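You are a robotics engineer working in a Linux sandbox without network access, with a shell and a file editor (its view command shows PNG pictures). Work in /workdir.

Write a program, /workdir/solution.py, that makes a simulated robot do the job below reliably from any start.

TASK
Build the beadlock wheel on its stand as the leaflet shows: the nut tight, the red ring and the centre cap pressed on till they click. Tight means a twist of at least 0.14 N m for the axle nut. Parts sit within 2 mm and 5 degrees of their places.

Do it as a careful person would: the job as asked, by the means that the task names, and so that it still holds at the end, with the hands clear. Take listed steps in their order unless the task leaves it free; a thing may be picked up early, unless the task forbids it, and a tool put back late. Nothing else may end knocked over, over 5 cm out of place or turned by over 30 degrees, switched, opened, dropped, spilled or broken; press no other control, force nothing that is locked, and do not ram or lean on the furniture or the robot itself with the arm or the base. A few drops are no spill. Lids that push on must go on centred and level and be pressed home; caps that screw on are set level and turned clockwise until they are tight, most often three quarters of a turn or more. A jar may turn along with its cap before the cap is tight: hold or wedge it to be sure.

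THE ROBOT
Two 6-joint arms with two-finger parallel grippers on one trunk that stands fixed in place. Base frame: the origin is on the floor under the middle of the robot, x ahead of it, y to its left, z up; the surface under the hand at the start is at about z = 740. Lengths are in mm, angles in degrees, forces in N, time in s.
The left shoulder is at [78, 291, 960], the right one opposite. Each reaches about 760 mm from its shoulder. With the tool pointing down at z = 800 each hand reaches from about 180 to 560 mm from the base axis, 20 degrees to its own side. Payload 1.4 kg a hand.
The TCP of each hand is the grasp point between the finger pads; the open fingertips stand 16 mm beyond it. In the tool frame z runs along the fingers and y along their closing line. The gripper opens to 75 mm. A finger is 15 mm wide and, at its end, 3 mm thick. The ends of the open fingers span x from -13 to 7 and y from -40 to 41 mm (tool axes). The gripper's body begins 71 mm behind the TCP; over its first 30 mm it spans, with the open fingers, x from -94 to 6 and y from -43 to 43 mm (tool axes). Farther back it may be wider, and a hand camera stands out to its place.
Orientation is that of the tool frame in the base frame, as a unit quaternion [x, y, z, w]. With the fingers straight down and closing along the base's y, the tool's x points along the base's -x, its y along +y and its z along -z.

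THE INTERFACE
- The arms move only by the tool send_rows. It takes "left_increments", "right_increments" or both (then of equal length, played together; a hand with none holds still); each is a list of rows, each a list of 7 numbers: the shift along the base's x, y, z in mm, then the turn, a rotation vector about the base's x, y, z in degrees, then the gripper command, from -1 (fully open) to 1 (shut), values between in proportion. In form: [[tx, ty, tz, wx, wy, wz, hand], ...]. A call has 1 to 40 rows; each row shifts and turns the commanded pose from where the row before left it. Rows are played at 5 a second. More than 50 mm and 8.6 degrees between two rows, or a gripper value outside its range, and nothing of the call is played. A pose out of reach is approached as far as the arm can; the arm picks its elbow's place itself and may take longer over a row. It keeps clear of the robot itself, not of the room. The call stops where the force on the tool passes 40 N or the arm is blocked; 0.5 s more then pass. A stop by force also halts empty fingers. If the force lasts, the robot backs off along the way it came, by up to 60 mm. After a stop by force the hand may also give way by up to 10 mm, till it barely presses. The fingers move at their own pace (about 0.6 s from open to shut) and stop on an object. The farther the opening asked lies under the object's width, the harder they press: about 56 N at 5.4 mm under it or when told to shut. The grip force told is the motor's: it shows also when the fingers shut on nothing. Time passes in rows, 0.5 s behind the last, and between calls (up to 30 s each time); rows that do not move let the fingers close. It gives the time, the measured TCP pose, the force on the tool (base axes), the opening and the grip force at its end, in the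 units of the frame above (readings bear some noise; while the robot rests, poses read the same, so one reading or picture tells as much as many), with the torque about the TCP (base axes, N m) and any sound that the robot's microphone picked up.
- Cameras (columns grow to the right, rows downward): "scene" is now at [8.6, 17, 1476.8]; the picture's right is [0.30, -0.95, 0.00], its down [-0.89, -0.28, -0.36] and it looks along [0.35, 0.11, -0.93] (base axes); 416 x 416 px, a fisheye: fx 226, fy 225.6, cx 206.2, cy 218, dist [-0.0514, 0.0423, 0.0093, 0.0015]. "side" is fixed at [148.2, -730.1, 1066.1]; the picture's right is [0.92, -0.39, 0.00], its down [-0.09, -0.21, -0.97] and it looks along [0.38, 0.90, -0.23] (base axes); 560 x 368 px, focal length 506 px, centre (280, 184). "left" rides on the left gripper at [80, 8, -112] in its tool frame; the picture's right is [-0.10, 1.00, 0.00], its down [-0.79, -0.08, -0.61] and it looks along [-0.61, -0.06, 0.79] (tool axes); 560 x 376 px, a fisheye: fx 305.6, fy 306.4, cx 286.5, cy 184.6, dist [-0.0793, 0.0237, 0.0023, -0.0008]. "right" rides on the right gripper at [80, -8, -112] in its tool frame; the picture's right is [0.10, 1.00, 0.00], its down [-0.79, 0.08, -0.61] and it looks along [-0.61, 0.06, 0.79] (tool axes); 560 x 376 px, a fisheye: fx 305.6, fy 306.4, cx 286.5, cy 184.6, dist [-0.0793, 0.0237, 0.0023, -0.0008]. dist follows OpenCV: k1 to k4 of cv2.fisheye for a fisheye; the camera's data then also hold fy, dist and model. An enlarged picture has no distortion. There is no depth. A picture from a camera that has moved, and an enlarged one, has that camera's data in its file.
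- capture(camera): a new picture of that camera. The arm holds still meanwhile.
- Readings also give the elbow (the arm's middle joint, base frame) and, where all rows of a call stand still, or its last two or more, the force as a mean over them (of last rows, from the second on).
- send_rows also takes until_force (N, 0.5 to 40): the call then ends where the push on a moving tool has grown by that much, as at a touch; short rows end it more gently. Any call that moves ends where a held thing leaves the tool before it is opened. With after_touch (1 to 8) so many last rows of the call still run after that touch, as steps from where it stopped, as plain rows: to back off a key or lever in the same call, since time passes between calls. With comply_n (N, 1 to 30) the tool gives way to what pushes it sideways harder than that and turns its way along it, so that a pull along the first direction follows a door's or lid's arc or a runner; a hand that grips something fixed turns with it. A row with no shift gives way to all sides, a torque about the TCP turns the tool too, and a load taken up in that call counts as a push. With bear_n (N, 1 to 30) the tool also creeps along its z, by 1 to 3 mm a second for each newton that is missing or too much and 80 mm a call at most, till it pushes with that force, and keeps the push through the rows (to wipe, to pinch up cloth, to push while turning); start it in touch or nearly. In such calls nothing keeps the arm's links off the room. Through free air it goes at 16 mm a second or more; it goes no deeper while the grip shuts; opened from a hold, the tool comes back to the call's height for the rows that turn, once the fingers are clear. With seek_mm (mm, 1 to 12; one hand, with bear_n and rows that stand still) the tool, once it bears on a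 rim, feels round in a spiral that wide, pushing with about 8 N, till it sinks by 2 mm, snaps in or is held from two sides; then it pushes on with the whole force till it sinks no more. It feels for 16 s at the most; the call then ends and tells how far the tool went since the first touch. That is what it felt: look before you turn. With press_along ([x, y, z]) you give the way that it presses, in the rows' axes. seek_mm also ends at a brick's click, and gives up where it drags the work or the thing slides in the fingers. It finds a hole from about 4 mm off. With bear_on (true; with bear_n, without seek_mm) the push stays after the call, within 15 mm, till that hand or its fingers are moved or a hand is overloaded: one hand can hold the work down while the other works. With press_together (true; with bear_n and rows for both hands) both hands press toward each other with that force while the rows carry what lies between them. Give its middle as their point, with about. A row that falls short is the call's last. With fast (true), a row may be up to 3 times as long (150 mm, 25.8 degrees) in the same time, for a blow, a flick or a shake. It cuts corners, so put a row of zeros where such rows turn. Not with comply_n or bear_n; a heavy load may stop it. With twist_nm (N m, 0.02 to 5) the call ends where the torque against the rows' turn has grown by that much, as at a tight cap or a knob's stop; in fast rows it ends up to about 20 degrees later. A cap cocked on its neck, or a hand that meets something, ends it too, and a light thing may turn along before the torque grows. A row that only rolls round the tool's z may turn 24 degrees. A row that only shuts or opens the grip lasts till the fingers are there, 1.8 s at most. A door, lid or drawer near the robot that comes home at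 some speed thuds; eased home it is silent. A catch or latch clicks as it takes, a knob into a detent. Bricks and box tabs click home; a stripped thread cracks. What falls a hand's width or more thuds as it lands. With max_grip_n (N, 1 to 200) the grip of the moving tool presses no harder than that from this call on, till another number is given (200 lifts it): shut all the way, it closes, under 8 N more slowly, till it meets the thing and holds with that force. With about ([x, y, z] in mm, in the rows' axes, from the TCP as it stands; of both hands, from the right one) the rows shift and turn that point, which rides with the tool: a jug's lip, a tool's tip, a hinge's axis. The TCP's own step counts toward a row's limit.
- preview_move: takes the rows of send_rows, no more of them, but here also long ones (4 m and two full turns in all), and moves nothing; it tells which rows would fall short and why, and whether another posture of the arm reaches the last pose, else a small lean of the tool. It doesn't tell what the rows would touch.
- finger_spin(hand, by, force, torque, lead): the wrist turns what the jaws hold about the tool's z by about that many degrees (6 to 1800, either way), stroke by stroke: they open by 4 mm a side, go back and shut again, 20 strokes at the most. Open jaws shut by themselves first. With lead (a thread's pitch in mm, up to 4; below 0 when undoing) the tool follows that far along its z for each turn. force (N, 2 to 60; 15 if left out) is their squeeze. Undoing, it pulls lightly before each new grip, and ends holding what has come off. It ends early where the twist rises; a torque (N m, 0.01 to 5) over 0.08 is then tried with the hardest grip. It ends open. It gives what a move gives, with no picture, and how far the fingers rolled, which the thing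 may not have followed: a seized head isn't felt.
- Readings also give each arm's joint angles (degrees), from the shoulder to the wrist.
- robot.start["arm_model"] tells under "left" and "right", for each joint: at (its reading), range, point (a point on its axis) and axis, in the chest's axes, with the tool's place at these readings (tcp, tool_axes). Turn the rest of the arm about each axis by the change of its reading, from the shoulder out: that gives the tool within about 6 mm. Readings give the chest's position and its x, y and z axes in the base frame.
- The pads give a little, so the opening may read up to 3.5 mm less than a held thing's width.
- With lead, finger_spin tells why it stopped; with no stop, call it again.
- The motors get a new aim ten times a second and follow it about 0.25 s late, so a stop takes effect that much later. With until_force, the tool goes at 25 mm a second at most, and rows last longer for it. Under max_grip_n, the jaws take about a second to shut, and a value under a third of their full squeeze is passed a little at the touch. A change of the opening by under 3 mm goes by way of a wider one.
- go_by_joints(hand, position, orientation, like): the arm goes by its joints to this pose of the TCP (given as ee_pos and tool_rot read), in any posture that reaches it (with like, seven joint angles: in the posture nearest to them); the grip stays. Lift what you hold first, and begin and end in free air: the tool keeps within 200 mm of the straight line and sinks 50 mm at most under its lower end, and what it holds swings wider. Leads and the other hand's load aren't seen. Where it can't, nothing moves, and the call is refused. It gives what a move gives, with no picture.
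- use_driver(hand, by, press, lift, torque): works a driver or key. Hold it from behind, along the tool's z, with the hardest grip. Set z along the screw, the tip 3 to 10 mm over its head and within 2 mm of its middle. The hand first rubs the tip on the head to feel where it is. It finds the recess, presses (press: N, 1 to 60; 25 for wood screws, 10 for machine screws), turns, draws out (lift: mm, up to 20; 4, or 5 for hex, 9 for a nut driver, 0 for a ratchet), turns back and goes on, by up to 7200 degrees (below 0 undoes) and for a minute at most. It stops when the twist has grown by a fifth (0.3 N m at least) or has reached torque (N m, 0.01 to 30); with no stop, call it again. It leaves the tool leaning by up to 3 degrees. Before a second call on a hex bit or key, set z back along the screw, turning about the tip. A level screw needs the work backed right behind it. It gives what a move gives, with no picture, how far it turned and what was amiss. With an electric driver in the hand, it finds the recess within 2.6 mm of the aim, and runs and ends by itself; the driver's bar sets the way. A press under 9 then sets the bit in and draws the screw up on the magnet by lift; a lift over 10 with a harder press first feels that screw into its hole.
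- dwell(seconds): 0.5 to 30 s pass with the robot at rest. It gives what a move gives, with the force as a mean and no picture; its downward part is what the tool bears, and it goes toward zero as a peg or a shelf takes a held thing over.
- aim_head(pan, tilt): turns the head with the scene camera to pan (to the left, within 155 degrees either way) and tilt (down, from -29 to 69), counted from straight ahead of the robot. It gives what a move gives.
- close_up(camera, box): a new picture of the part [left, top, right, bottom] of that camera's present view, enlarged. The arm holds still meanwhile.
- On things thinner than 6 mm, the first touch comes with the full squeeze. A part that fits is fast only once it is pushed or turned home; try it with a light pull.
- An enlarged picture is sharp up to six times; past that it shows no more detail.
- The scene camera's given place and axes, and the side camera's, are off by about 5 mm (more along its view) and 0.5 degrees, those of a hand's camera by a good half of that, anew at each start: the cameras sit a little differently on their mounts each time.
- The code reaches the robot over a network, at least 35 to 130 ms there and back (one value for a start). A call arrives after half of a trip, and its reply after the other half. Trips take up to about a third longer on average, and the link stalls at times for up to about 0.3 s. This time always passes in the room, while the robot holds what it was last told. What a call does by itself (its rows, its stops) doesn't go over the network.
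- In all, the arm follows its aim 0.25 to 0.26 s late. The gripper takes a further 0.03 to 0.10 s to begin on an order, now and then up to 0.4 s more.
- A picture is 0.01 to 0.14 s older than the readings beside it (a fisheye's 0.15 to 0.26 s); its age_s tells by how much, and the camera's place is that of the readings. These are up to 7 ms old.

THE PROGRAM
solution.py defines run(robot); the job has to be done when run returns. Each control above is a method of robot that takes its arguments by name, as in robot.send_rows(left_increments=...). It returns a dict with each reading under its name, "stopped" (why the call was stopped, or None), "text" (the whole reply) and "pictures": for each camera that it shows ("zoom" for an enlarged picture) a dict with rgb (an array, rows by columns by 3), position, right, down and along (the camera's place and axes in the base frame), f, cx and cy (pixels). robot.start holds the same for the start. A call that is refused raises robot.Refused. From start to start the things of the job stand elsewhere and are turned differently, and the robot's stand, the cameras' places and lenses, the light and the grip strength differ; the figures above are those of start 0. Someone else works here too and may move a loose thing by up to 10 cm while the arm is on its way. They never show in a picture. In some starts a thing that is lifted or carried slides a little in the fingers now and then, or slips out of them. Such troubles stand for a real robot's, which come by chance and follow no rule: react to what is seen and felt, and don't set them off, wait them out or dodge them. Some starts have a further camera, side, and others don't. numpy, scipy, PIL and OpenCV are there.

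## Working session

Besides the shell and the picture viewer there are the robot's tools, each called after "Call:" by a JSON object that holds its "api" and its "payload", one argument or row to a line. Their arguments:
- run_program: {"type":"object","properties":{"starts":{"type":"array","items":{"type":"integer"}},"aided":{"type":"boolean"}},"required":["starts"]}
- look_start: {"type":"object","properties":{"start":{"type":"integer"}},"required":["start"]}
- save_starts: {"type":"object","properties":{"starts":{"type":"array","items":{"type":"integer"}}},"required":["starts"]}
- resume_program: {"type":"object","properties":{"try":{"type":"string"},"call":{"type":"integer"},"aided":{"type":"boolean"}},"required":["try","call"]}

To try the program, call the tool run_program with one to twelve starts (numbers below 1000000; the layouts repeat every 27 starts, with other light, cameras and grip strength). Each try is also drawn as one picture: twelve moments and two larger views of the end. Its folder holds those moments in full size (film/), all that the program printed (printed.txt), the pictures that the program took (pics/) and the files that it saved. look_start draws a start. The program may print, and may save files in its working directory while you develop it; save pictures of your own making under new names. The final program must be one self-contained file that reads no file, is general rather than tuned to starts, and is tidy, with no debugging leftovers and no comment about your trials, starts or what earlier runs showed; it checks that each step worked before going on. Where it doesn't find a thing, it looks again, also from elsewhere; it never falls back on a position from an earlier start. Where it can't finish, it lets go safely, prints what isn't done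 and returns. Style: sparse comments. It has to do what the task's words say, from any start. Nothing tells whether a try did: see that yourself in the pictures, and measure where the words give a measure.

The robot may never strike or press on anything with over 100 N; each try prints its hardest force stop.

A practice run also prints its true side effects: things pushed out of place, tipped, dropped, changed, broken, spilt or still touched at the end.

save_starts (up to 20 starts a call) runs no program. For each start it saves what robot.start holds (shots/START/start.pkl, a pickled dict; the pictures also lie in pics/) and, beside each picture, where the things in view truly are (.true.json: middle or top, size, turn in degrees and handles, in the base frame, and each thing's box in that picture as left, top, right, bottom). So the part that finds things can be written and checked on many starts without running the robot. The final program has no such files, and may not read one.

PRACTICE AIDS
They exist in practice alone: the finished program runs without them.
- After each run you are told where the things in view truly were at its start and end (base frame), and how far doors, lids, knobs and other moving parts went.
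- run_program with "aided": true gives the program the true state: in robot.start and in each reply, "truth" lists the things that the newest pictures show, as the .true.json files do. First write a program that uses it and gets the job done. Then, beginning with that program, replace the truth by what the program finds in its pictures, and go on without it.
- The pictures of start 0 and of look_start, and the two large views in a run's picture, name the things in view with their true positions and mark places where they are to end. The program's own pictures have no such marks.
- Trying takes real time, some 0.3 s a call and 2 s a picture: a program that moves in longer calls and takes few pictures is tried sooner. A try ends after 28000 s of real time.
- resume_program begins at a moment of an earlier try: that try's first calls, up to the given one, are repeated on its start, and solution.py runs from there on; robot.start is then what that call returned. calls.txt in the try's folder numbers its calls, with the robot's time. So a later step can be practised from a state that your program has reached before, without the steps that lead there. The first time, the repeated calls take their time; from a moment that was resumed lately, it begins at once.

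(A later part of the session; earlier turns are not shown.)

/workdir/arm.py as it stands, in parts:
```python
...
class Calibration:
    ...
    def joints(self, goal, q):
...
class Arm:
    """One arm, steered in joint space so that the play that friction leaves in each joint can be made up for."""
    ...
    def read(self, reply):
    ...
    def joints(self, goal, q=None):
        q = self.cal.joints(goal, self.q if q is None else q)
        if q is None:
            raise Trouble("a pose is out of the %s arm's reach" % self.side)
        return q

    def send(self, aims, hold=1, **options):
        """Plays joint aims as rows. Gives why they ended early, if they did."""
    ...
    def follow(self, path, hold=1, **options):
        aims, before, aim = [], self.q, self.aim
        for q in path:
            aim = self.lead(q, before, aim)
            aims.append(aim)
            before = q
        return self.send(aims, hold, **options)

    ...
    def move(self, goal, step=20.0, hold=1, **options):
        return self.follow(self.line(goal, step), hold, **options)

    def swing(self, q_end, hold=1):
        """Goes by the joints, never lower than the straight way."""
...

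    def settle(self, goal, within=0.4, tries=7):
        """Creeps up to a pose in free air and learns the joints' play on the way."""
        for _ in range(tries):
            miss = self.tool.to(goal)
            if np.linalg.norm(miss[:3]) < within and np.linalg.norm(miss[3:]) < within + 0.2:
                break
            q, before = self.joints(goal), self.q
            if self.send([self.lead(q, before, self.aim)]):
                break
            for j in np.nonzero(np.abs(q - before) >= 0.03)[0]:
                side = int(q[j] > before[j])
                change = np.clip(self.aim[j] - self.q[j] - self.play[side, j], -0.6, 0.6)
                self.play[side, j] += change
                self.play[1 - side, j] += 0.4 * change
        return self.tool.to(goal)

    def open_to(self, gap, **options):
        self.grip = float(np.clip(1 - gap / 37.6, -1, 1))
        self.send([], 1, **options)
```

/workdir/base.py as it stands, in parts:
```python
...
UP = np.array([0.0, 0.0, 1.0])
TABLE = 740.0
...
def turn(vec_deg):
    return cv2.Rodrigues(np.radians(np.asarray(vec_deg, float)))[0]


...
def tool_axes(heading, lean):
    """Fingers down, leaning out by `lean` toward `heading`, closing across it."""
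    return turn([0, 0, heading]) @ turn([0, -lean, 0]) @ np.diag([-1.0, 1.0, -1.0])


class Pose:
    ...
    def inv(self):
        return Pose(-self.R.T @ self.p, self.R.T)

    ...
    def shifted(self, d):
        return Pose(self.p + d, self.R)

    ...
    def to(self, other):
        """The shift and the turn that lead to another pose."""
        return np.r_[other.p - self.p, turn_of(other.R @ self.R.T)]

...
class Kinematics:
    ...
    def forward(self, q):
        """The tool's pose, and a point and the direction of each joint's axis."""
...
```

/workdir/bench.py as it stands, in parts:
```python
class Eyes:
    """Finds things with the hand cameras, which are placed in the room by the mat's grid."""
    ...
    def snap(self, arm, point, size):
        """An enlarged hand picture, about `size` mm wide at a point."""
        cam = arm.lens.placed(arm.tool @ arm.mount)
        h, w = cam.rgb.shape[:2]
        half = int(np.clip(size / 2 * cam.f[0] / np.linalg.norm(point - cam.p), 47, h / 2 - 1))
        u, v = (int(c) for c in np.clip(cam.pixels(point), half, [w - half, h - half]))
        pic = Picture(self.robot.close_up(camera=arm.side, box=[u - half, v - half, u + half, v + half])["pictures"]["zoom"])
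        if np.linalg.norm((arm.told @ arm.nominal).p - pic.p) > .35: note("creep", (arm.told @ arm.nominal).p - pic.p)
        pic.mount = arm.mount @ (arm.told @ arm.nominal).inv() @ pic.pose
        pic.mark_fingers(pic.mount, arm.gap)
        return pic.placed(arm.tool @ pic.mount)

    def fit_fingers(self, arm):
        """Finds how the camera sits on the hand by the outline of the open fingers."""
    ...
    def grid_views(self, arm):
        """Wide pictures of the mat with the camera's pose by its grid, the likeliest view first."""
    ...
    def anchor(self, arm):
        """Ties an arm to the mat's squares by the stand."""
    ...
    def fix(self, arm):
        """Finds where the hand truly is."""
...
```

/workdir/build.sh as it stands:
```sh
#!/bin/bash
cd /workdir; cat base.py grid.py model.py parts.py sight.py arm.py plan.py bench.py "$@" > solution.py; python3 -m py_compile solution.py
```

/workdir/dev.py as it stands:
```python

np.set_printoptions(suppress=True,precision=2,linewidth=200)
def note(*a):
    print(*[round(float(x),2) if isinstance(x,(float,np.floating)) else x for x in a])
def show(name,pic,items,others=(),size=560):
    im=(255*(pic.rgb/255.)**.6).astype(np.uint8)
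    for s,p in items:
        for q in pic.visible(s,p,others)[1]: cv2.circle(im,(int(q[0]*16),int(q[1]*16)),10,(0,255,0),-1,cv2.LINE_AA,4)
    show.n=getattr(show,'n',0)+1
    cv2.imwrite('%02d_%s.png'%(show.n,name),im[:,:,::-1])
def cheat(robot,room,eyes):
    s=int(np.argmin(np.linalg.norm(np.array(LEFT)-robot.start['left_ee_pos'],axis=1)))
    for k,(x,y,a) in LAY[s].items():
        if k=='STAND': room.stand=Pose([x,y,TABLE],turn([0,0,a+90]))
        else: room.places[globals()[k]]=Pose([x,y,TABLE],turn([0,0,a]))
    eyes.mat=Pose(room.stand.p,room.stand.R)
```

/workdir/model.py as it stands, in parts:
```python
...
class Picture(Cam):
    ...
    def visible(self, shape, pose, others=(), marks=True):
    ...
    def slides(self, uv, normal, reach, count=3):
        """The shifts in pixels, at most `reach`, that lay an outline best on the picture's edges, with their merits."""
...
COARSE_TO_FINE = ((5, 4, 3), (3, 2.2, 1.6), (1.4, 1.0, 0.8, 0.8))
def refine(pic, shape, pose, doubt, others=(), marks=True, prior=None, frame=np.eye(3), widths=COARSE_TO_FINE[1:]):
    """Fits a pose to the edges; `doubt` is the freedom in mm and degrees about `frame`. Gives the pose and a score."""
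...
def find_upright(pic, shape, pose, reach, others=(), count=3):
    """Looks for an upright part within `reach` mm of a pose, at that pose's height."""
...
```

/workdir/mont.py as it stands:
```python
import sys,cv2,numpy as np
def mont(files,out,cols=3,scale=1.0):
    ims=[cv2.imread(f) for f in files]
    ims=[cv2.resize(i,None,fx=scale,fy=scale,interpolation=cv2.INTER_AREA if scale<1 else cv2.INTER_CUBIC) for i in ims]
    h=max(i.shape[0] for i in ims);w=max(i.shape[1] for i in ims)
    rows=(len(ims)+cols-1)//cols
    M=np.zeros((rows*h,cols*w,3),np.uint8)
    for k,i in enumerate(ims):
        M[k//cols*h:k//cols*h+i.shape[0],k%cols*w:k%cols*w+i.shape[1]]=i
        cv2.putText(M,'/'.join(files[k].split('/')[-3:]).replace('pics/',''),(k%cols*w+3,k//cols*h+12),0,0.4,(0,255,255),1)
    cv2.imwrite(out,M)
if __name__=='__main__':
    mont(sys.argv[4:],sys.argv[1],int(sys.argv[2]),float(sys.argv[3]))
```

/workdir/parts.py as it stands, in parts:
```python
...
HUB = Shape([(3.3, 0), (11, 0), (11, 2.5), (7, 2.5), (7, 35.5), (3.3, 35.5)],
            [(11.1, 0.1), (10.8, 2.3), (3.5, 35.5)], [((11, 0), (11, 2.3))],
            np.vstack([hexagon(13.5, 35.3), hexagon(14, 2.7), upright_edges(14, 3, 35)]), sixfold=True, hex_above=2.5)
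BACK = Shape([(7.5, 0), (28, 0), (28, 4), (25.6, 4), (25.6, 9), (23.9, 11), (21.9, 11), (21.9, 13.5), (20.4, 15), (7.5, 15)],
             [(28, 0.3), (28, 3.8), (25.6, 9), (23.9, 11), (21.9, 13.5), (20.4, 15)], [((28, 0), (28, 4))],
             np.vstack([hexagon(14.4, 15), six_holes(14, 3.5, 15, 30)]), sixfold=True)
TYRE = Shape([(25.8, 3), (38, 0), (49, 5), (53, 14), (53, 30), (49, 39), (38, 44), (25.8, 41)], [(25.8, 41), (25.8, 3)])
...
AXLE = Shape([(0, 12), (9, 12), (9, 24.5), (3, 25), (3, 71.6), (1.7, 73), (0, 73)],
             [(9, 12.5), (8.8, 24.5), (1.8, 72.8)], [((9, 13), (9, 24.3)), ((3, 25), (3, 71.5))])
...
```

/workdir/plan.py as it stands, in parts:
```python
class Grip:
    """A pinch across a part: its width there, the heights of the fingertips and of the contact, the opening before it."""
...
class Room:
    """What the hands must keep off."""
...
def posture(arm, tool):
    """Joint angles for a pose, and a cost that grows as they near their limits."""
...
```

```bash
cd /workdir && python3 - <<'EOF'
s=open('bench.py').read()
s=s.replace('''        if np.linalg.norm((arm.told @ arm.nominal).p - pic.p) > .35: note("creep", (arm.told @ arm.nominal).p - pic.p)
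''','')
s+='''
    def locate(self, arm, shape, pose, reach, others=()):
        pic = self.snap(arm, pose.at([0, 0, shape.height / 2]), 2 * (shape.radius + reach) + 16)
        pose, score = find_upright(pic, shape, pose, reach, others)
        show("locate", pic, [(shape, pose)], others)
        return pose, score

    def in_hand(self, arm, shape, guess, reach=6):
        """The pose in the tool's frame of a held part."""
        tool = arm.tool
        pose = tool @ guess
        middle = pose.at([0, 0, shape.height / 2])
        pic = self.snap(arm, middle, 2 * (min(shape.radius, 32) + reach) + 30)
        _, uv, normal = pic.visible(shape, pose)
        px, fits = pic.f[0] / np.linalg.norm(middle - pic.p), []
        for shift, _ in [(np.zeros(2), 0)] + pic.slides(uv, normal, reach * px):
            trial = pose.shifted(pic.R @ np.r_[shift / px, 0])
            fits.append(refine(pic, shape, trial, [3, 1, 3, 2, 4, 3], prior=pose, frame=tool.R, widths=COARSE_TO_FINE))
        pose, score = max(fits, key=lambda fit: fit[1])
        show("held", pic, [(shape, pose)])
        return pic.mount @ pic.pose.inv() @ pose, score
'''
open('bench.py','w').write(s)
s=open('arm.py').read()
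a=s.index('    def settle(');b=s.index('    def open_to(')
s=s[:a]+'''    def settle(self, goal, within=0.5, tries=5):
        """Brings the tool to a pose in free air. A joint can't make a tiny step, so it backs off and comes again."""
        for _ in range(tries):
            miss = self.tool.to(goal)
            if np.linalg.norm(miss * [1, 1, 0.5, 0.5, 0.5, 0.5]) < within:
                break
            q, before = self.joints(goal), self.q
            moved = np.abs(q - before) > within * np.array([0.07, 0.09, 0.08, 0.11, 0.14, 0.5])
            up = np.where(np.abs(q - before) > 0.6, q > before, self.aim - before > self.play.mean(0))
            rest = np.clip(self.aim, before + 0.7 * self.play[0], before + 0.7 * self.play[1])
            end = np.where(moved, q + np.where(up, self.play[1], self.play[0]), rest)
            back = np.where(moved & (np.abs(q - before) <= 0.6), q + np.where(up, self.play[0] - 0.6, self.play[1] + 0.6), end)
            back = np.where(np.abs(q - before) > 0.6, rest, back)
            if self.send([back, back, end], 2):
                break
            log("  settle", miss, q - before, self.q - q, moved * 1, up * 1)
            for j in np.nonzero(moved)[0]:
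                self.play[int(up[j]), j] += 0.8 * np.clip(q[j] - self.q[j], -0.6, 0.6)
        return self.tool.to(goal)

'''+s[b:]
open('arm.py','w').write(s)
s=open('dev.py').read()
s=s.replace('''def note(*a):
    print(*[round(float(x),2) if isinstance(x,(float,np.floating)) else x for x in a])''','''def note(*a):
    with open('log.txt','a') as f: print(*[round(float(x),2) if isinstance(x,(float,np.floating)) else x for x in a],file=f)
log=note''')
s+='''
def side(robot,name='side'):
    pass
'''
open('dev.py','w').write(s)
EOF
cat > e6.py <<'EOF'

def bearing(a,p): return np.degrees(np.arctan2(*(p-a.kin.pts[0])[1::-1]))
def travel(a,goal):
    top=max(TABLE+135,goal.p[2])
    if a.tool.p[2]<top-10: a.move(a.tool.shifted(UP*(top-a.tool.p[2])),hold=0)
    a.swing(posture(a,goal.shifted(UP*(top-goal.p[2])))[0],0)
    a.move(goal,hold=3)
def pick(a,eyes,room,sh,grip,heading,lean,cant=0):
    P=room.places[sh]
    a.open_to(grip.opening)
    travel(a,grip.tool(P.p,heading,lean,cant).shifted(UP*(sh.height-grip.low+12)))
    eyes.fix(a)
    P,sc=eyes.locate(a,sh,P,15);note('locate',P.p,P.yaw,sc)
    if sh is HUB: heading+=(P.yaw-heading+30)%60-30
    goal=grip.tool(P.p,heading,lean,cant)
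    note('above',a.settle(goal.shifted(UP*(sh.height-grip.low+8)),1.0))
    a.move(goal,step=8,hold=2);note('down',a.tool.to(goal),a.force)
    guess=a.tool.inv()@P
    a.open_to(0);a.send([],2);note('gap',a.gap,a.reply[a.side+'_gripper_force'],a.tool.to(goal),a.force)
    if sh is not TYRE: guess.p[1]=0
    note(a.move(a.tool.shifted(UP*40),hold=2))
    held,sc=eyes.in_hand(a,sh,guess);note('held',guess.to(held),sc,a.gap)
    return held
def lower(a,goal,step=4):
    why=a.move(goal,step=step,hold=2);note('lower',why,a.tool.to(goal),a.force,a.torque,a.heard)
def run(robot):
    room=Room();eyes=Eyes(robot,room);cheat(robot,room,eyes)
    A=[Arm(robot,'left'),Arm(robot,'right')]
    for a in A: a.swing(a.joints(Pose([215,340*a.sign,990],tool_axes(14*a.sign,0))))
    a=A[0];S=room.stand.p
    a.swing(posture(a,Pose(S+[0,0,140],tool_axes(bearing(a,S),20)))[0],3)
    eyes.fit_fingers(a);eyes.anchor(a)
    yaw=None
    for sh,grip,lean,top,end in((HUB,Grip(14,17,27,32),0,73,25),(BACK,Grip(56,0,2,72),0,73,20)):
        P=room.places[sh];h=bearing(a,P.p)
        if sh is HUB: h+=(P.yaw-h+30)%60-30
        held=pick(a,eyes,room,sh,grip,h,lean)
        y0=(a.tool@held).yaw+bearing(a,room.stand.p)-h
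        if yaw is not None: y0+=(yaw-y0+30)%60-30
        def at(z): return Pose(room.stand.p+[0,0,z],turn([0,0,y0]))@held.inv()
        travel(a,at(top+10));eyes.fix(a)
        h2,sc=eyes.in_hand(a,sh,held);note('held',held.to(h2),sc);held=h2
        st,sc=eyes.locate(a,AXLE,room.stand,5,[(sh,a.tool@held)]);note('axle',st.p-room.stand.p,sc)
        note('hover',a.settle(at(top+5)))
        for z in ((65,45,end-1) if sh is HUB else (63,56,50,35,end-1)):
            lower(a,at(z))
            robot.close_up(camera='side',box=[240,170,340,270]) if 'side' in robot.start['pictures'] else None
        eyes.fix(a);h2,sc=eyes.in_hand(a,sh,held);note('held',held.to(h2),sc,(a.tool@h2).p-room.stand.p,(a.tool@h2).tilt)
        a.open_to(grip.width+14);a.send([],2)
        a.move(a.tool.shifted(UP*(85-end-grip.low)),hold=3);eyes.fix(a)
        P=Pose(room.stand.p+[0,0,end],turn([0,0,y0]))
        pic=eyes.snap(a,P.at([0,0,15]),90)
        p,sc=refine(pic,sh,P,[.5,.5,4,1,1,10],widths=COARSE_TO_FINE);show('placed',pic,[(sh,p)]);note('placed',p.p-room.stand.p,p.yaw-y0,sc)
        yaw=p.yaw
    note(a.play)
EOF
./build.sh devdata.py dev.py e6.py; python3 -c "
import pickle
print([s for s in range(27) if 'side' in pickle.load(open(f'shots/{s}/start.pkl','rb'))['pictures']])"
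```

```text
[0, 1, 2, 3, 4, 5, 6, 7, 8, 9, 10, 11, 12, 13, 14, 15, 16, 17, 18, 19, 20, 21, 22, 23, 24, 25, 26]
```

Call:
{"api": "run_program", "payload": {
  "starts": [2]
}}

```text
start 2: the program ran to its end; ended at 109 s after 84 calls; force stops 0; side effects: none; picture: runs/011_start2/film.png
truly, at the start (base frame, mm): hexagon hub middle [350.0, 168.0, 758.0], turned -35.0 degrees; back rim half middle [320.0, 329.0, 748.0], turned 13.0 degrees; brass weight ring middle [381.0, -103.0, 753.0], turned 50.0 degrees; crawler tyre middle [472.0, 311.0, 762.0], turned -101.0 degrees; front rim half middle [467.0, 32.0, 753.0], turned -161.0 degrees; axle nut middle [365.0, 72.0, 748.0], turned -16.0 degrees; beadlock ring middle [583.0, 102.0, 743.0], turned -93.0 degrees; centre cap middle [312.0, 68.0, 745.0], turned -90.0 degrees; wheel stand middle [465.0, 165.0, 776.0], turned -90.0 degrees; printed bumper middle [420.0, -185.0, 749.0], turned -6.0 degrees; brown mailer left inner wall middle [402.0, -299.0, 741.0], turned to -0.0 degrees (shut 90.0, open 0.0); brown mailer left wall top middle [402.0, -330.0, 741.0], turned to -0.0 degrees (shut 90.0, open 0.0); brown mailer left front ear middle [323.0, -373.0, 741.0], turned to -0.0 degrees (shut 90.0, open 0.0); brown mailer left outer wall middle [402.0, -363.0, 741.0], turned to -0.0 degrees (shut 90.0, open 0.0); door lever middle [139.0, 572.0, 1021.0], turned to -0.0 degrees (shut 0.0, open 40.0); wheel leaflet middle [740.0, 110.0, 873.0], turned -90.0 degrees
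truly, at the end (base frame, mm): hexagon hub middle [465.0, 165.0, 784.0], turned -17.0 degrees; back rim half middle [465.0, 165.0, 765.0], turned -17.0 degrees; brass weight ring middle [381.0, -103.0, 753.0], turned 50.0 degrees; crawler tyre middle [472.0, 311.0, 762.0], turned -101.0 degrees; front rim half middle [467.0, 32.0, 753.0], turned -161.0 degrees; axle nut middle [365.0, 72.0, 748.0], turned -16.0 degrees; beadlock ring middle [583.0, 102.0, 743.0], turned -93.0 degrees; centre cap middle [312.0, 68.0, 745.0], turned -90.0 degrees; wheel stand middle [465.0, 165.0, 776.0], turned -90.0 degrees; brown mailer left front ear middle [323.0, -373.0, 741.0], turned to -0.0 degrees (shut 90.0, open 0.0); wheel leaflet middle [740.0, 110.0, 873.0], turned -90.0 degrees; brown mailer front wall middle [322.0, -480.0, 741.0], turned to 0.0 degrees (shut 90.0, open 0.0); brown mailer left wall top middle [402.0, -330.0, 741.0], turned to -0.0 degrees (shut 90.0, open 0.0); brown mailer left outer wall middle [402.0, -363.0, 741.0], turned to -0.0 degrees (shut 90.0, open 0.0); brown mailer left inner wall middle [402.0, -299.0, 741.0], turned to -0.0 degrees (shut 90.0, open 0.0); brown mailer middle [402.0, -480.0, 741.0], turned -90.0 degrees
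truly, parts that move: brown mailer left inner wall turns from 90 (shut) to 0 (open) degrees: -0 at the start, -0 to -0 on the way, -0 at the end; brown mailer left wall top turns from 90 (shut) to 0 (open) degrees: -0 at the start, -0 to -0 on the way, -0 at the end; brown mailer left front ear turns from 90 (shut) to 0 (open) degrees: -0 at the start, -0 to -0 on the way, -0 at the end; brown mailer left outer wall turns from 90 (shut) to 0 (open) degrees: -0 at the start, -0 to -0 on the way, -0 at the end; door lever turns from 0 (shut) to 40 (open) degrees: -0 at the start, -0 to -0 on the way, -0 at the end; door turns from 0 (shut) to 100 (open) degrees: 0 at the start, 0 to 0 on the way, 0 at the end; brown mailer front wall turns from 90 (shut) to 0 (open) degrees: 0 at the start, 0 to 0 on the way, 0 at the end
```

```bash
cd /workdir && cut -c1-190 runs/011_start2/log.txt; ls runs/011_start2; python3 mont.py v/a.png 4 0.5 runs/011_start2/[0-9]*.png
```

```text
fingers [-3.96 -1.05 -0.27] 0.86
anchor [ 2.05 -5.49  0.24 -1.56  0.14  2.66] [ 5.2 -4.5  0. ] 0.08 0.65
fix [-0.09 -0.9  -0.51  0.14 -0.3  -0.21] 2 [0.17 0.17 0.16]
locate [350.35 167.85 740.  ] -35.05 0.46
  settle [-0.28  0.52 -3.2  -0.19  0.28  0.11] [-0.2   0.46  0.15 -0.43 -0.28 -0.09] [ 0.09  0.05 -0.02 -0.07 -0.    0.1 ] [1 1 1 1 1 0] [0 1 1 0 0 0]
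above [-0.03  0.67  0.28  0.01  0.03 -0.01]
down [ 0.57  0.4  -0.2  -0.05  0.04 -0.01] [-0.6 -1.1  1.8]
gap 13.3 55.1 [ 0.66  0.43 -0.04 -0.01 -0.02 -0.02] [-1.1 -0.6  5.5]
None
held [-1.6  -0.18  0.79  0.96 -0.78 -0.04] 0.45 13.3
fix [ 1.   -2.15 -0.67 -0.29  0.17 -0.02] 16 [0.27 0.22 0.19]
held [-0.78 -0.21  1.45 -0.26  1.02  0.61] 0.5
axle [ 0.46 -0.07 -0.  ] 0.67
  settle [ 0.22  2.98 -2.92 -0.37 -1.32  0.58] [-0.38 -1.74  3.56 -3.19  0.07  0.19] [-0.09  0.26 -0.28  0.38 -0.04 -0.2 ] [1 1 1 1 1 0] [0 0 1 0 1 0]
  settle [ 0.43 -0.89  0.54 -0.08 -0.35  0.11] [ 0.08 -0.26  0.28 -0.37  0.02  0.19] [ 0.06  0.01  0.25 -0.18  0.18 -0.18] [1 1 1 1 0 0] [0 0 1 0 1 0]
  settle [ 0.39 -0.34  1.07 -0.18 -0.02  0.25] [-0.06 -0.01 -0.26  0.19 -0.17  0.19] [ 0.05 -0.03  0.51 -0.43  0.28 -0.19] [1 0 1 1 1 0] [0 0 1 0 1 0]
  settle [ 0.42 -0.74  1.88 -0.28  0.04  0.25] [-0.05  0.04 -0.52  0.44 -0.28  0.19] [ 0.02 -0.01  0.45 -0.3   0.04 -0.16] [1 0 1 1 1 0] [0 0 1 0 1 0]
  settle [ 0.88 -0.39  1.78 -0.08 -0.14  0.19] [-0.02 -0.01 -0.43  0.28 -0.04  0.16] [ 0.03 -0.02 -0.1   0.19  0.04 -0.16] [0 0 1 1 0 0] [0 0 1 0 1 0]
hover [ 0.28 -0.12 -0.62 -0.06 -0.07  0.19]
lower None [-1.37  0.72 -3.65  0.08  0.33 -0.09] [-0.3 -0.3  0.9] [ 0.03  0.05 -0.05] []
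lower None [-2.2   1.23 -4.4   0.1   0.45 -0.15] [0.3 0.  0.9] [-0.03  0.07 -0.02] []
lower None [-1.92  0.96 -4.91  0.14  0.61 -0.1 ] [ 0.5 -0.5  1.8] [ 0.    0.04 -0.03] []
fix [ 0.23  0.29  0.3   0.05  0.05 -0.02] 1 [0.19 0.17 0.15]
held [ 0.5   0.06 -0.19 -0.02 -0.38 -0.36] 0.44 [ 1.94 -0.41 29.35] 0.97
fix [-0.16 -0.58 -0.81 -0.02 -0.02 -0.1 ] 6 [0.28 0.22 0.19]
placed [ 0.8  -0.3  26.05] 1.0 0.57
fix [ 1.92 -0.14  1.4  -0.03 -0.25  0.11] 5 [0.28 0.31 0.29]
locate [319.73 329.39 740.  ] 13.51 0.67
  settle [-4.9  -0.17 -6.89 -0.08  0.5  -0.21] [-0.05  0.75  1.15 -1.38 -0.02 -0.26] [ 0.03  0.04 -0.42  0.21  0.05  0.32] [0 1 1 1 0 0] [0 1 1 0 0 0]
  settle [-2.11 -0.   -0.95 -0.07  0.17 -0.29] [-0.02 -0.04  0.42 -0.21 -0.04 -0.31] [ 0.02  0.03 -0.43  0.29  0.05  0.31] [0 0 1 1 0 0] [0 1 1 0 0 0]
  settle [-1.83  0.   -1.06 -0.06  0.1  -0.29] [-0.02 -0.03  0.43 -0.29 -0.05 -0.31] [ 0.04  0.07  0.12 -0.18  0.    0.32] [0 0 1 1 0 0] [0 1 1 0 0 0]
above [ 0.32  0.48  0.72 -0.01 -0.01 -0.28]
down [ 2.23  0.15 -1.35 -0.03 -0.64 -0.12] [ 0.6 -0.6  5.8]
gap 54.3 55.1 [ 2.15 -1.27 -0.92 -0.34 -0.63 -0.12] [-0.1 -0.7  6.9]
None
held [ 0.27 -0.21 -0.69 -0.14 -0.4   0.7 ] 0.58 54.3
fix [ 0.1   1.68 -0.21  0.02 -0.04  0.26] 9 [0.27 0.21 0.18]
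held [-0.27  0.21 -0.09  0.08  0.17 -0.48] 0.57
axle [0.29 0.87 0.  ] 0.23
  settle [-1.33 -1.77 -4.61 -0.05 -0.07 -0.78] [ 0.32 -0.05  1.14 -1.17 -0.03 -0.46] [ 0.05  0.28 -0.65  0.26  0.04  0.25] [1 1 1 1 0 1] [1 1 1 0 0 0]
  settle [-1.34  0.94 -0.52 -0.    0.12 -0.2 ] [-0.05 -0.28  0.65 -0.26 -0.03 -0.24] [ 0.    0.22  0.56 -0.29 -0.    0.17] [1 1 1 1 0 0] [1 1 1 0 0 0]
  settle [ 2.07 -0.54  3.72 -0.16 -0.46 -0.17] [-0.01 -0.22 -0.57  0.3  -0.02 -0.19] [ 0.02  0.05  0.16 -0.14  0.03  0.19] [0 1 1 1 0 0] [1 1 1 0 0 0]
  settle [ 0.39  0.02  0.98 -0.04 -0.06 -0.17] [-0.01 -0.05 -0.15  0.13 -0.02 -0.18] [ 0.01 -0.21  0.13 -0.09  0.02  0.18] [0 1 1 1 0 0] [1 1 1 0 0 0]
  settle [-0.07  0.2  -0.95  0.03  0.16 -0.16] [-0.01  0.21 -0.13  0.09 -0.01 -0.17] [ 0.01 -0.21 -0.35  0.22 -0.01  0.17] [0 1 1 1 0 0] [1 1 1 0 0 0]
hover [-1.12  0.61 -2.86  0.11  0.31 -0.16]
lower None [-0.91  0.67 -2.11  0.11  0.48  0.14] [ 0.9 -0.8  1.2] [-0.01  0.01  0.04] []
lower None [-1.4  -1.15 -2.08  0.22  0.67 -0.27] [ 0.1 -0.1  1. ] [ 0.08 -0.02 -0.02] []
lower None [-1.39  1.   -1.48  0.2   0.45 -0.09] [-4.3  2.3  0.4] [ 0.    0.03 -0.04] []
lower None [-0.63  1.   -3.05  0.18  0.31 -0.11] [-0.1  0.2  1.8] [ 0.05  0.03 -0.06] []
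lower None [-0.15  0.86 -1.14  0.03  0.13  0.19] [-1.7  1.   0.5] [ 0.03 -0.01  0.06] []
fix [0.1  0.06 0.09 0.06 0.04 0.06] 1 [0.17 0.15 0.14]
held [ 0.23 -0.03 -0.1   0.25 -0.54  0.28] 0.52 [ 0.   -0.6  20.24] 0.64
fix [ 0.13  0.36 -1.51 -0.14 -0.13 -0.02] 8 [0.25 0.21 0.17]
placed [-0.03 -0.46 18.11] 0.37 0.61
[[-0.46 -1.77 -0.85 -0.65 -0.6  -0.8 ]
 [ 0.31  0.82  0.71  0.55  0.38  0.6 ]]
01_locate.png
02_held.png
03_held.png
04_locate.png
05_held.png
06_placed.png
07_locate.png
08_held.png
09_held.png
10_locate.png
11_held.png
12_placed.png
calls.txt
film
film.png
log.txt
pics
printed.txt
solution.py
```

View /workdir/v/a.png

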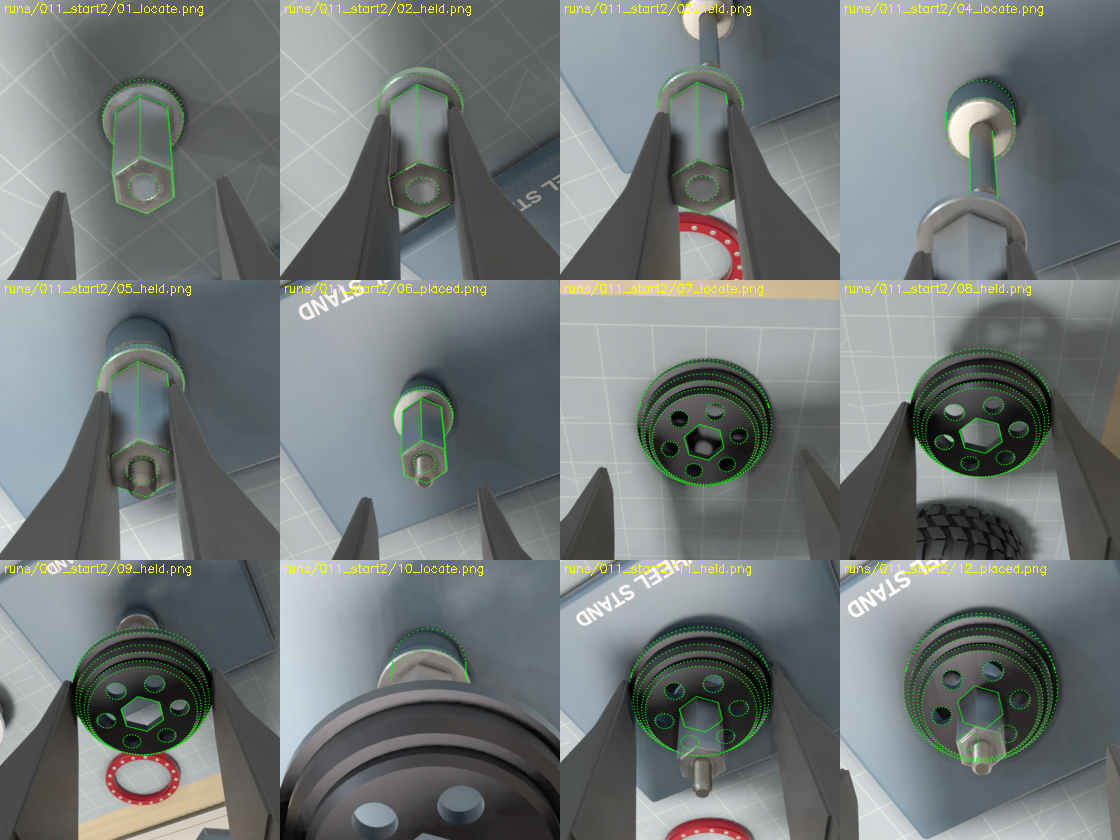

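```bash
cd /workdir && tail -3 runs/011_start2/calls.txt; cat > solution.py <<'EOF'
def run(robot):
    import os
    print(sorted(robot.start), list(robot.start.get('pictures',{})), os.getcwd(), os.listdir('.'))
    try: print(len(open('/workdir/shots/2/start.pkl','rb').read()))
    except Exception as e: print(e)
    print(robot.dwell(seconds=0.5)['text'])
EOF
```

```text
82 108.1 s send_rows
83 108.2 s close_up
84 108.9 s close_up
```

Call:
{"api": "resume_program", "payload": {
  "try": "runs/011_start2",
  "call": 84
}}

```text
start 2: the program ran to its end; ended at 109 s after 1 calls; force stops 0; side effects: none; picture: runs/012_start2/film.png
truly, at the start (base frame, mm): hexagon hub middle [350.0, 168.0, 758.0], turned -35.0 degrees; back rim half middle [320.0, 329.0, 748.0], turned 13.0 degrees; brass weight ring middle [381.0, -103.0, 753.0], turned 50.0 degrees; crawler tyre middle [472.0, 311.0, 762.0], turned -101.0 degrees; front rim half middle [467.0, 32.0, 753.0], turned -161.0 degrees; axle nut middle [365.0, 72.0, 748.0], turned -16.0 degrees; beadlock ring middle [583.0, 102.0, 743.0], turned -93.0 degrees; centre cap middle [312.0, 68.0, 745.0], turned -90.0 degrees; wheel stand middle [465.0, 165.0, 776.0], turned -90.0 degrees; printed bumper middle [420.0, -185.0, 749.0], turned -6.0 degrees; brown mailer left inner wall middle [402.0, -299.0, 741.0], turned to -0.0 degrees (shut 90.0, open 0.0); brown mailer left wall top middle [402.0, -330.0, 741.0], turned to -0.0 degrees (shut 90.0, open 0.0); brown mailer left front ear middle [323.0, -373.0, 741.0], turned to -0.0 degrees (shut 90.0, open 0.0); brown mailer left outer wall middle [402.0, -363.0, 741.0], turned to -0.0 degrees (shut 90.0, open 0.0); door lever middle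 [139.0, 572.0, 1021.0], turned to -0.0 degrees (shut 0.0, open 40.0); wheel leaflet middle [740.0, 110.0, 873.0], turned -90.0 degrees
truly, at the end (base frame, mm): hexagon hub middle [465.0, 165.0, 784.0], turned -20.0 degrees; back rim half middle [463.0, 165.0, 795.0], turned -20.0 degrees; brass weight ring middle [381.0, -103.0, 753.0], turned 50.0 degrees; crawler tyre middle [472.0, 311.0, 762.0], turned -101.0 degrees; front rim half middle [467.0, 32.0, 753.0], turned -161.0 degrees; axle nut middle [365.0, 72.0, 748.0], turned -16.0 degrees; beadlock ring middle [583.0, 102.0, 743.0], turned -93.0 degrees; centre cap middle [312.0, 68.0, 745.0], turned -90.0 degrees; wheel stand middle [465.0, 165.0, 776.0], turned -90.0 degrees; brown mailer left front ear middle [323.0, -373.0, 741.0], turned to -0.0 degrees (shut 90.0, open 0.0); wheel leaflet middle [740.0, 110.0, 873.0], turned -90.0 degrees; brown mailer front wall middle [322.0, -480.0, 741.0], turned to 0.0 degrees (shut 90.0, open 0.0); brown mailer left wall top middle [402.0, -330.0, 741.0], turned to -0.0 degrees (shut 90.0, open 0.0); brown mailer left outer wall middle [402.0, -363.0, 741.0], turned to -0.0 degrees (shut 90.0, open 0.0); brown mailer left inner wall middle [402.0, -299.0, 741.0], turned to -0.0 degrees (shut 90.0, open 0.0); brown mailer middle [402.0, -480.0, 741.0], turned -90.0 degrees
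truly, parts that move: brown mailer left inner wall turns from 90 (shut) to 0 (open) degrees: -0 at the start, -0 to -0 on the way, -0 at the end; brown mailer left wall top turns from 90 (shut) to 0 (open) degrees: -0 at the start, -0 to -0 on the way, -0 at the end; brown mailer left front ear turns from 90 (shut) to 0 (open) degrees: -0 at the start, -0 to -0 on the way, -0 at the end; brown mailer left outer wall turns from 90 (shut) to 0 (open) degrees: -0 at the start, -0 to -0 on the way, -0 at the end; door lever turns from 0 (shut) to 40 (open) degrees: -0 at the start, -0 to -0 on the way, -0 at the end; door turns from 0 (shut) to 100 (open) degrees: 0 at the start, 0 to 0 on the way, 0 at the end; brown mailer front wall turns from 90 (shut) to 0 (open) degrees: 0 at the start, 0 to 0 on the way, 0 at the end
['3.62 times; it has an f, cx and cy of its own', 'arm_model', 'chest axes', 'chest position', 'head pan, tilt', 'left_contact_force', 'left_ee_pos', 'left_elbow', 'left_finger_gap', 'left_gripper_force', 'left_joint angles', 'left_tool_rot', 'left_torque', 'pictures', 'right_contact_force', 'right_ee_pos', 'right_elbow', 'right_finger_gap', 'right_gripper_force', 'right_joint angles', 'right_tool_rot', 'right_torque', 'stopped', 'text', 'time'] ['zoom'] /workdir/runs/012_start2 ['.link', 'solution.py', 'printed.txt', 'pics']
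2406202
time: 109.2
left_ee_pos: [461.5, 165.0, 839.2]
left_tool_rot: [0.238, 0.971, 0.009, -0.012]
left_contact_force: [0.1, 0.4, -2.0]
left_mean force: [-0.51, 0.63, -2.24]
left_torque: [0.04, -0.07, 0.02]
left_finger_gap: 69.6
left_gripper_force: 0.0
left_joint angles: [19.8, 51.2, 0.0, 63.4, 66.9, 90.9, -7.8]
left_elbow: [272.3, 225.8, 1126.8]
right_ee_pos: [210.3, -341.5, 990.4]
right_tool_rot: [0.121, 0.993, -0.005, 0.004]
right_contact_force: [0.5, 0.2, 0.3]
right_mean force: [0.7, -0.04, 0.46]
right_torque: [-0.01, -0.04, -0.04]
right_finger_gap: 75.0
right_gripper_force: 0.2
right_joint angles: [-14.7, -16.2, 0.0, 116.0, 79.7, 90.5, -0.8]
right_elbow: [8.3, -287.8, 1212.3]
chest position: [-0.1, -0.2, 960.1]
chest axes: [[1.0, 0.0, 0.0], [0.0, 1.0, 0.0], [0.0, 0.0, 1.0]]
head pan, tilt: [18.4, 66.2]
```

```bash
cd /workdir && ls runs/012_start2 runs/012_start2/film runs/012_start2/pics| head -40; cat runs/012_start2/calls.txt | tail -3
```

```text
runs/012_start2:
calls.txt
film
film.png
pics
printed.txt
solution.py

runs/012_start2/film:
00_0s.png
01_12s.png
02_19s.png
03_30s.png
04_42s.png
05_48s.png
06_59s.png
07_66s.png
08_80s.png
09_94s.png
10_99s.png
11_109s.png

runs/012_start2/pics:
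102_zoom.json
102_zoom.png
83 107.4 s close_up
84 108.1 s close_up
85 109.2 s dwell
```

View /workdir/runs/012_start2/film.png

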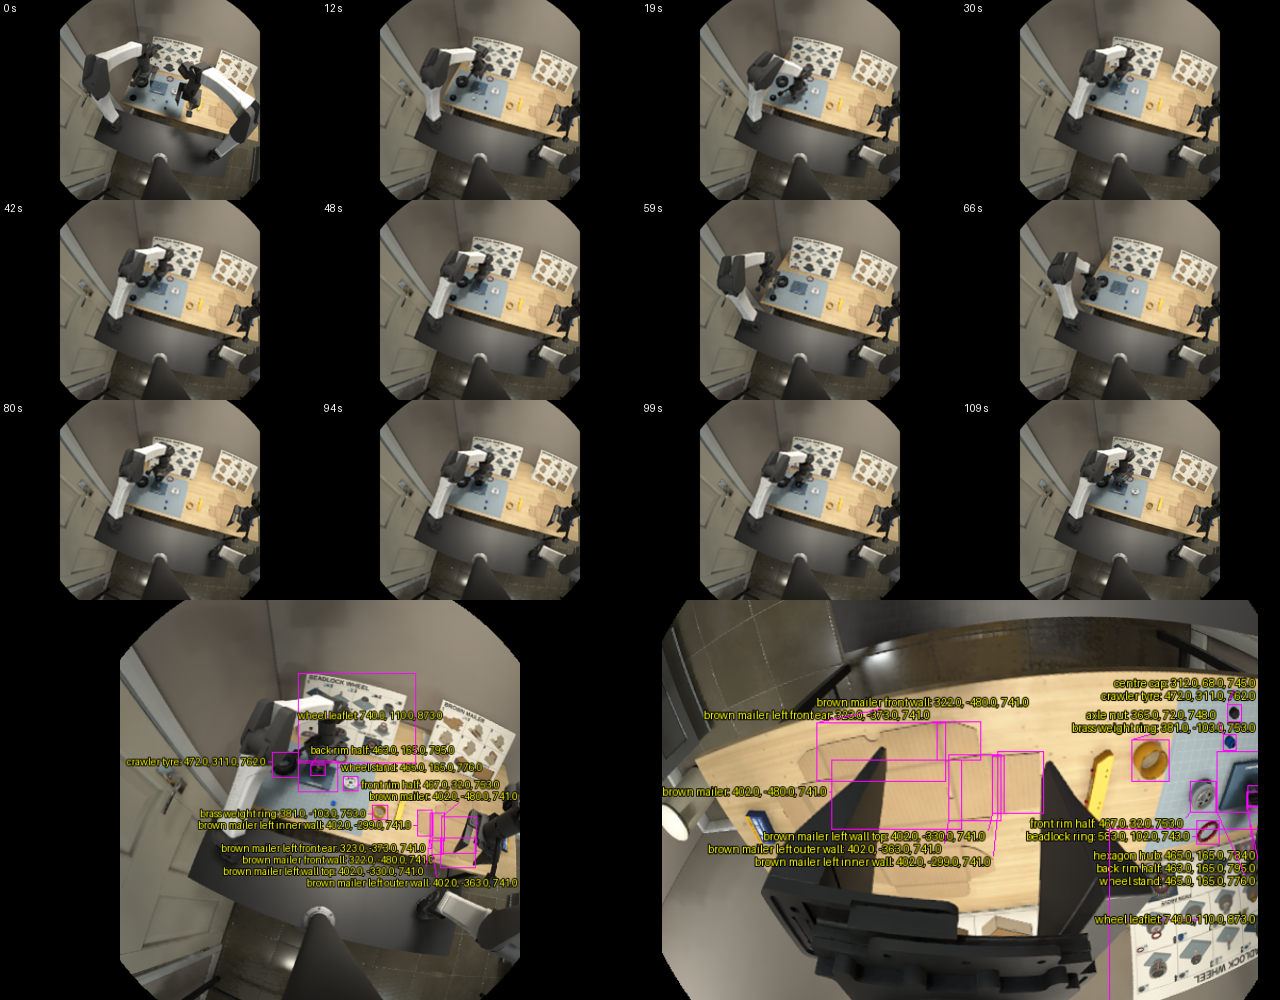

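View /workdir/runs/012_start2/pics/102_zoom.png

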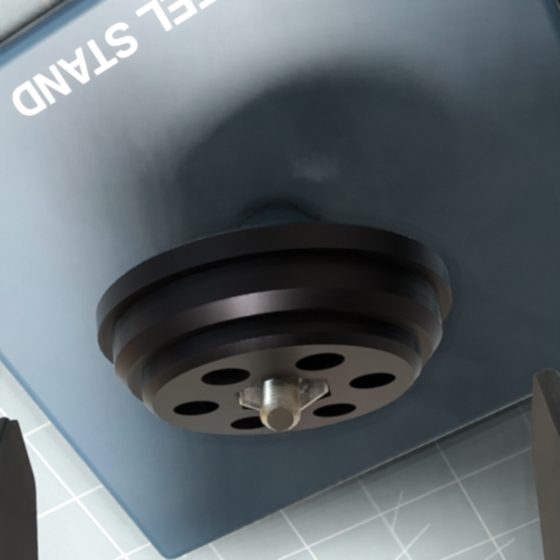

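```bash
cd /workdir && python3 - <<'EOF'
s=open('e6.py').read()
open('ehelp.py','w').write(s[:s.index('def run(')])
EOF
cat > e7.py <<'EOF'

def run(robot):
    import pickle
    room=Room();eyes=Eyes(robot,room);cheat(robot,room,eyes)
    A=[Arm(robot,'left'),Arm(robot,'right')]
    for a in A: a.swing(a.joints(Pose([215,340*a.sign,990],tool_axes(14*a.sign,0))))
    a=A[0];S=room.stand.p
    a.swing(posture(a,Pose(S+[0,0,140],tool_axes(bearing(a,S),20)))[0],3)
    eyes.fit_fingers(a);eyes.anchor(a);a.open_to(0)
    D=[]
    def rec(tag,see=False):
        s=None
        if see:
            for pic,seen,_ in eyes.grid_views(a):
                s=a.tool.to(seen@pic.mount.inv());break
        D.append(dict(tag=tag,q=a.q,aim=a.aim,F=np.array(a.reply.get('left_mean force',a.force)),T=a.torque,p=a.tool.p,see=s,t=a.reply['time']))
    for P,lean in (([390,240,TABLE],0),([560,215,TABLE],20)):
        g=Grip(0,0,1,0).tool(np.array(P,float),bearing(a,np.array(P)),lean)
        travel(a,g.shifted(UP*40));eyes.fix(a)
        for n in (1,2,4,10):
            for rep in range(4):
                a.move(g.shifted(UP*40),hold=1)
                a.follow([a.joints(g.shifted(UP*z)) for z in np.linspace(40,20,n+1)[1:]],1);rec(f'down{n}')
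        a.send([],4);rec('wait')
        a.move(g.shifted(UP*5),step=5,hold=2);eyes.fix(a);a.move(g,step=3,hold=2);rec('touch',True)
        q=a.joints(g);tool,pts,ax=a.kin.forward(q)
        tau=np.cross(ax,tool.p-pts)@-UP/1000
        base=a.aim.copy()
        for F in (2,4,6,9,13,18,25,12,0):
            why=a.send([base+np.degrees(tau*F/[80,80,80,40,10,10])],3);rec(f'F{F} {why}',True)
        a.move(g.shifted(UP*40))
    pickle.dump(D,open('D.pkl','wb'))
EOF
./build.sh devdata.py dev.py ehelp.py e7.py
```

```text
(no output)
```

Call:
{"api": "run_program", "payload": {
  "starts": [2]
}}

```text
start 2: the program ran to its end; ended at 171 s after 126 calls; force stops 0; side effects: none; picture: runs/013_start2/film.png
truly, at the start (base frame, mm): hexagon hub middle [350.0, 168.0, 758.0], turned -35.0 degrees; back rim half middle [320.0, 329.0, 748.0], turned 13.0 degrees; brass weight ring middle [381.0, -103.0, 753.0], turned 50.0 degrees; crawler tyre middle [472.0, 311.0, 762.0], turned -101.0 degrees; front rim half middle [467.0, 32.0, 753.0], turned -161.0 degrees; axle nut middle [365.0, 72.0, 748.0], turned -16.0 degrees; beadlock ring middle [583.0, 102.0, 743.0], turned -93.0 degrees; centre cap middle [312.0, 68.0, 745.0], turned -90.0 degrees; wheel stand middle [465.0, 165.0, 776.0], turned -90.0 degrees; printed bumper middle [420.0, -185.0, 749.0], turned -6.0 degrees; brown mailer left inner wall middle [402.0, -299.0, 741.0], turned to -0.0 degrees (shut 90.0, open 0.0); brown mailer left wall top middle [402.0, -330.0, 741.0], turned to -0.0 degrees (shut 90.0, open 0.0); brown mailer left front ear middle [323.0, -373.0, 741.0], turned to -0.0 degrees (shut 90.0, open 0.0); brown mailer left outer wall middle [402.0, -363.0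, 741.0], turned to -0.0 degrees (shut 90.0, open 0.0); door lever middle [139.0, 572.0, 1021.0], turned to -0.0 degrees (shut 0.0, open 40.0); wheel leaflet middle [740.0, 110.0, 873.0], turned -90.0 degrees
truly, at the end (base frame, mm): hexagon hub middle [350.0, 168.0, 758.0], turned -35.0 degrees; back rim half middle [320.0, 329.0, 748.0], turned 13.0 degrees; brass weight ring middle [381.0, -103.0, 753.0], turned 50.0 degrees; crawler tyre middle [472.0, 311.0, 762.0], turned -101.0 degrees; front rim half middle [467.0, 32.0, 753.0], turned -161.0 degrees; axle nut middle [365.0, 72.0, 748.0], turned -16.0 degrees; beadlock ring middle [583.0, 102.0, 743.0], turned -93.0 degrees; centre cap middle [312.0, 68.0, 745.0], turned -90.0 degrees; wheel stand middle [465.0, 165.0, 776.0], turned -90.0 degrees; wheel leaflet middle [740.0, 110.0, 873.0], turned -90.0 degrees; brown mailer left front ear middle [323.0, -373.0, 741.0], turned to -0.0 degrees (shut 90.0, open 0.0); brown mailer front wall middle [322.0, -480.0, 741.0], turned to 0.0 degrees (shut 90.0, open 0.0); brown mailer left wall top middle [402.0, -330.0, 741.0], turned to -0.0 degrees (shut 90.0, open 0.0); brown mailer left outer wall middle [402.0, -363.0, 741.0], turned to -0.0 degrees (shut 90.0, open 0.0); brown mailer left inner wall middle [402.0, -299.0, 741.0], turned to -0.0 degrees (shut 90.0, open 0.0); brown mailer middle [402.0, -480.0, 741.0], turned -90.0 degrees
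truly, parts that move: brown mailer left inner wall turns from 90 (shut) to 0 (open) degrees: -0 at the start, -0 to -0 on the way, -0 at the end; brown mailer left wall top turns from 90 (shut) to 0 (open) degrees: -0 at the start, -0 to -0 on the way, -0 at the end; brown mailer left front ear turns from 90 (shut) to 0 (open) degrees: -0 at the start, -0 to -0 on the way, -0 at the end; brown mailer left outer wall turns from 90 (shut) to 0 (open) degrees: -0 at the start, -0 to -0 on the way, -0 at the end; door lever turns from 0 (shut) to 40 (open) degrees: -0 at the start, -0 to -0 on the way, -0 at the end; door turns from 0 (shut) to 100 (open) degrees: 0 at the start, 0 to 0 on the way, 0 at the end; brown mailer front wall turns from 90 (shut) to 0 (open) degrees: 0 at the start, 0 to 0 on the way, 0 at the end
```

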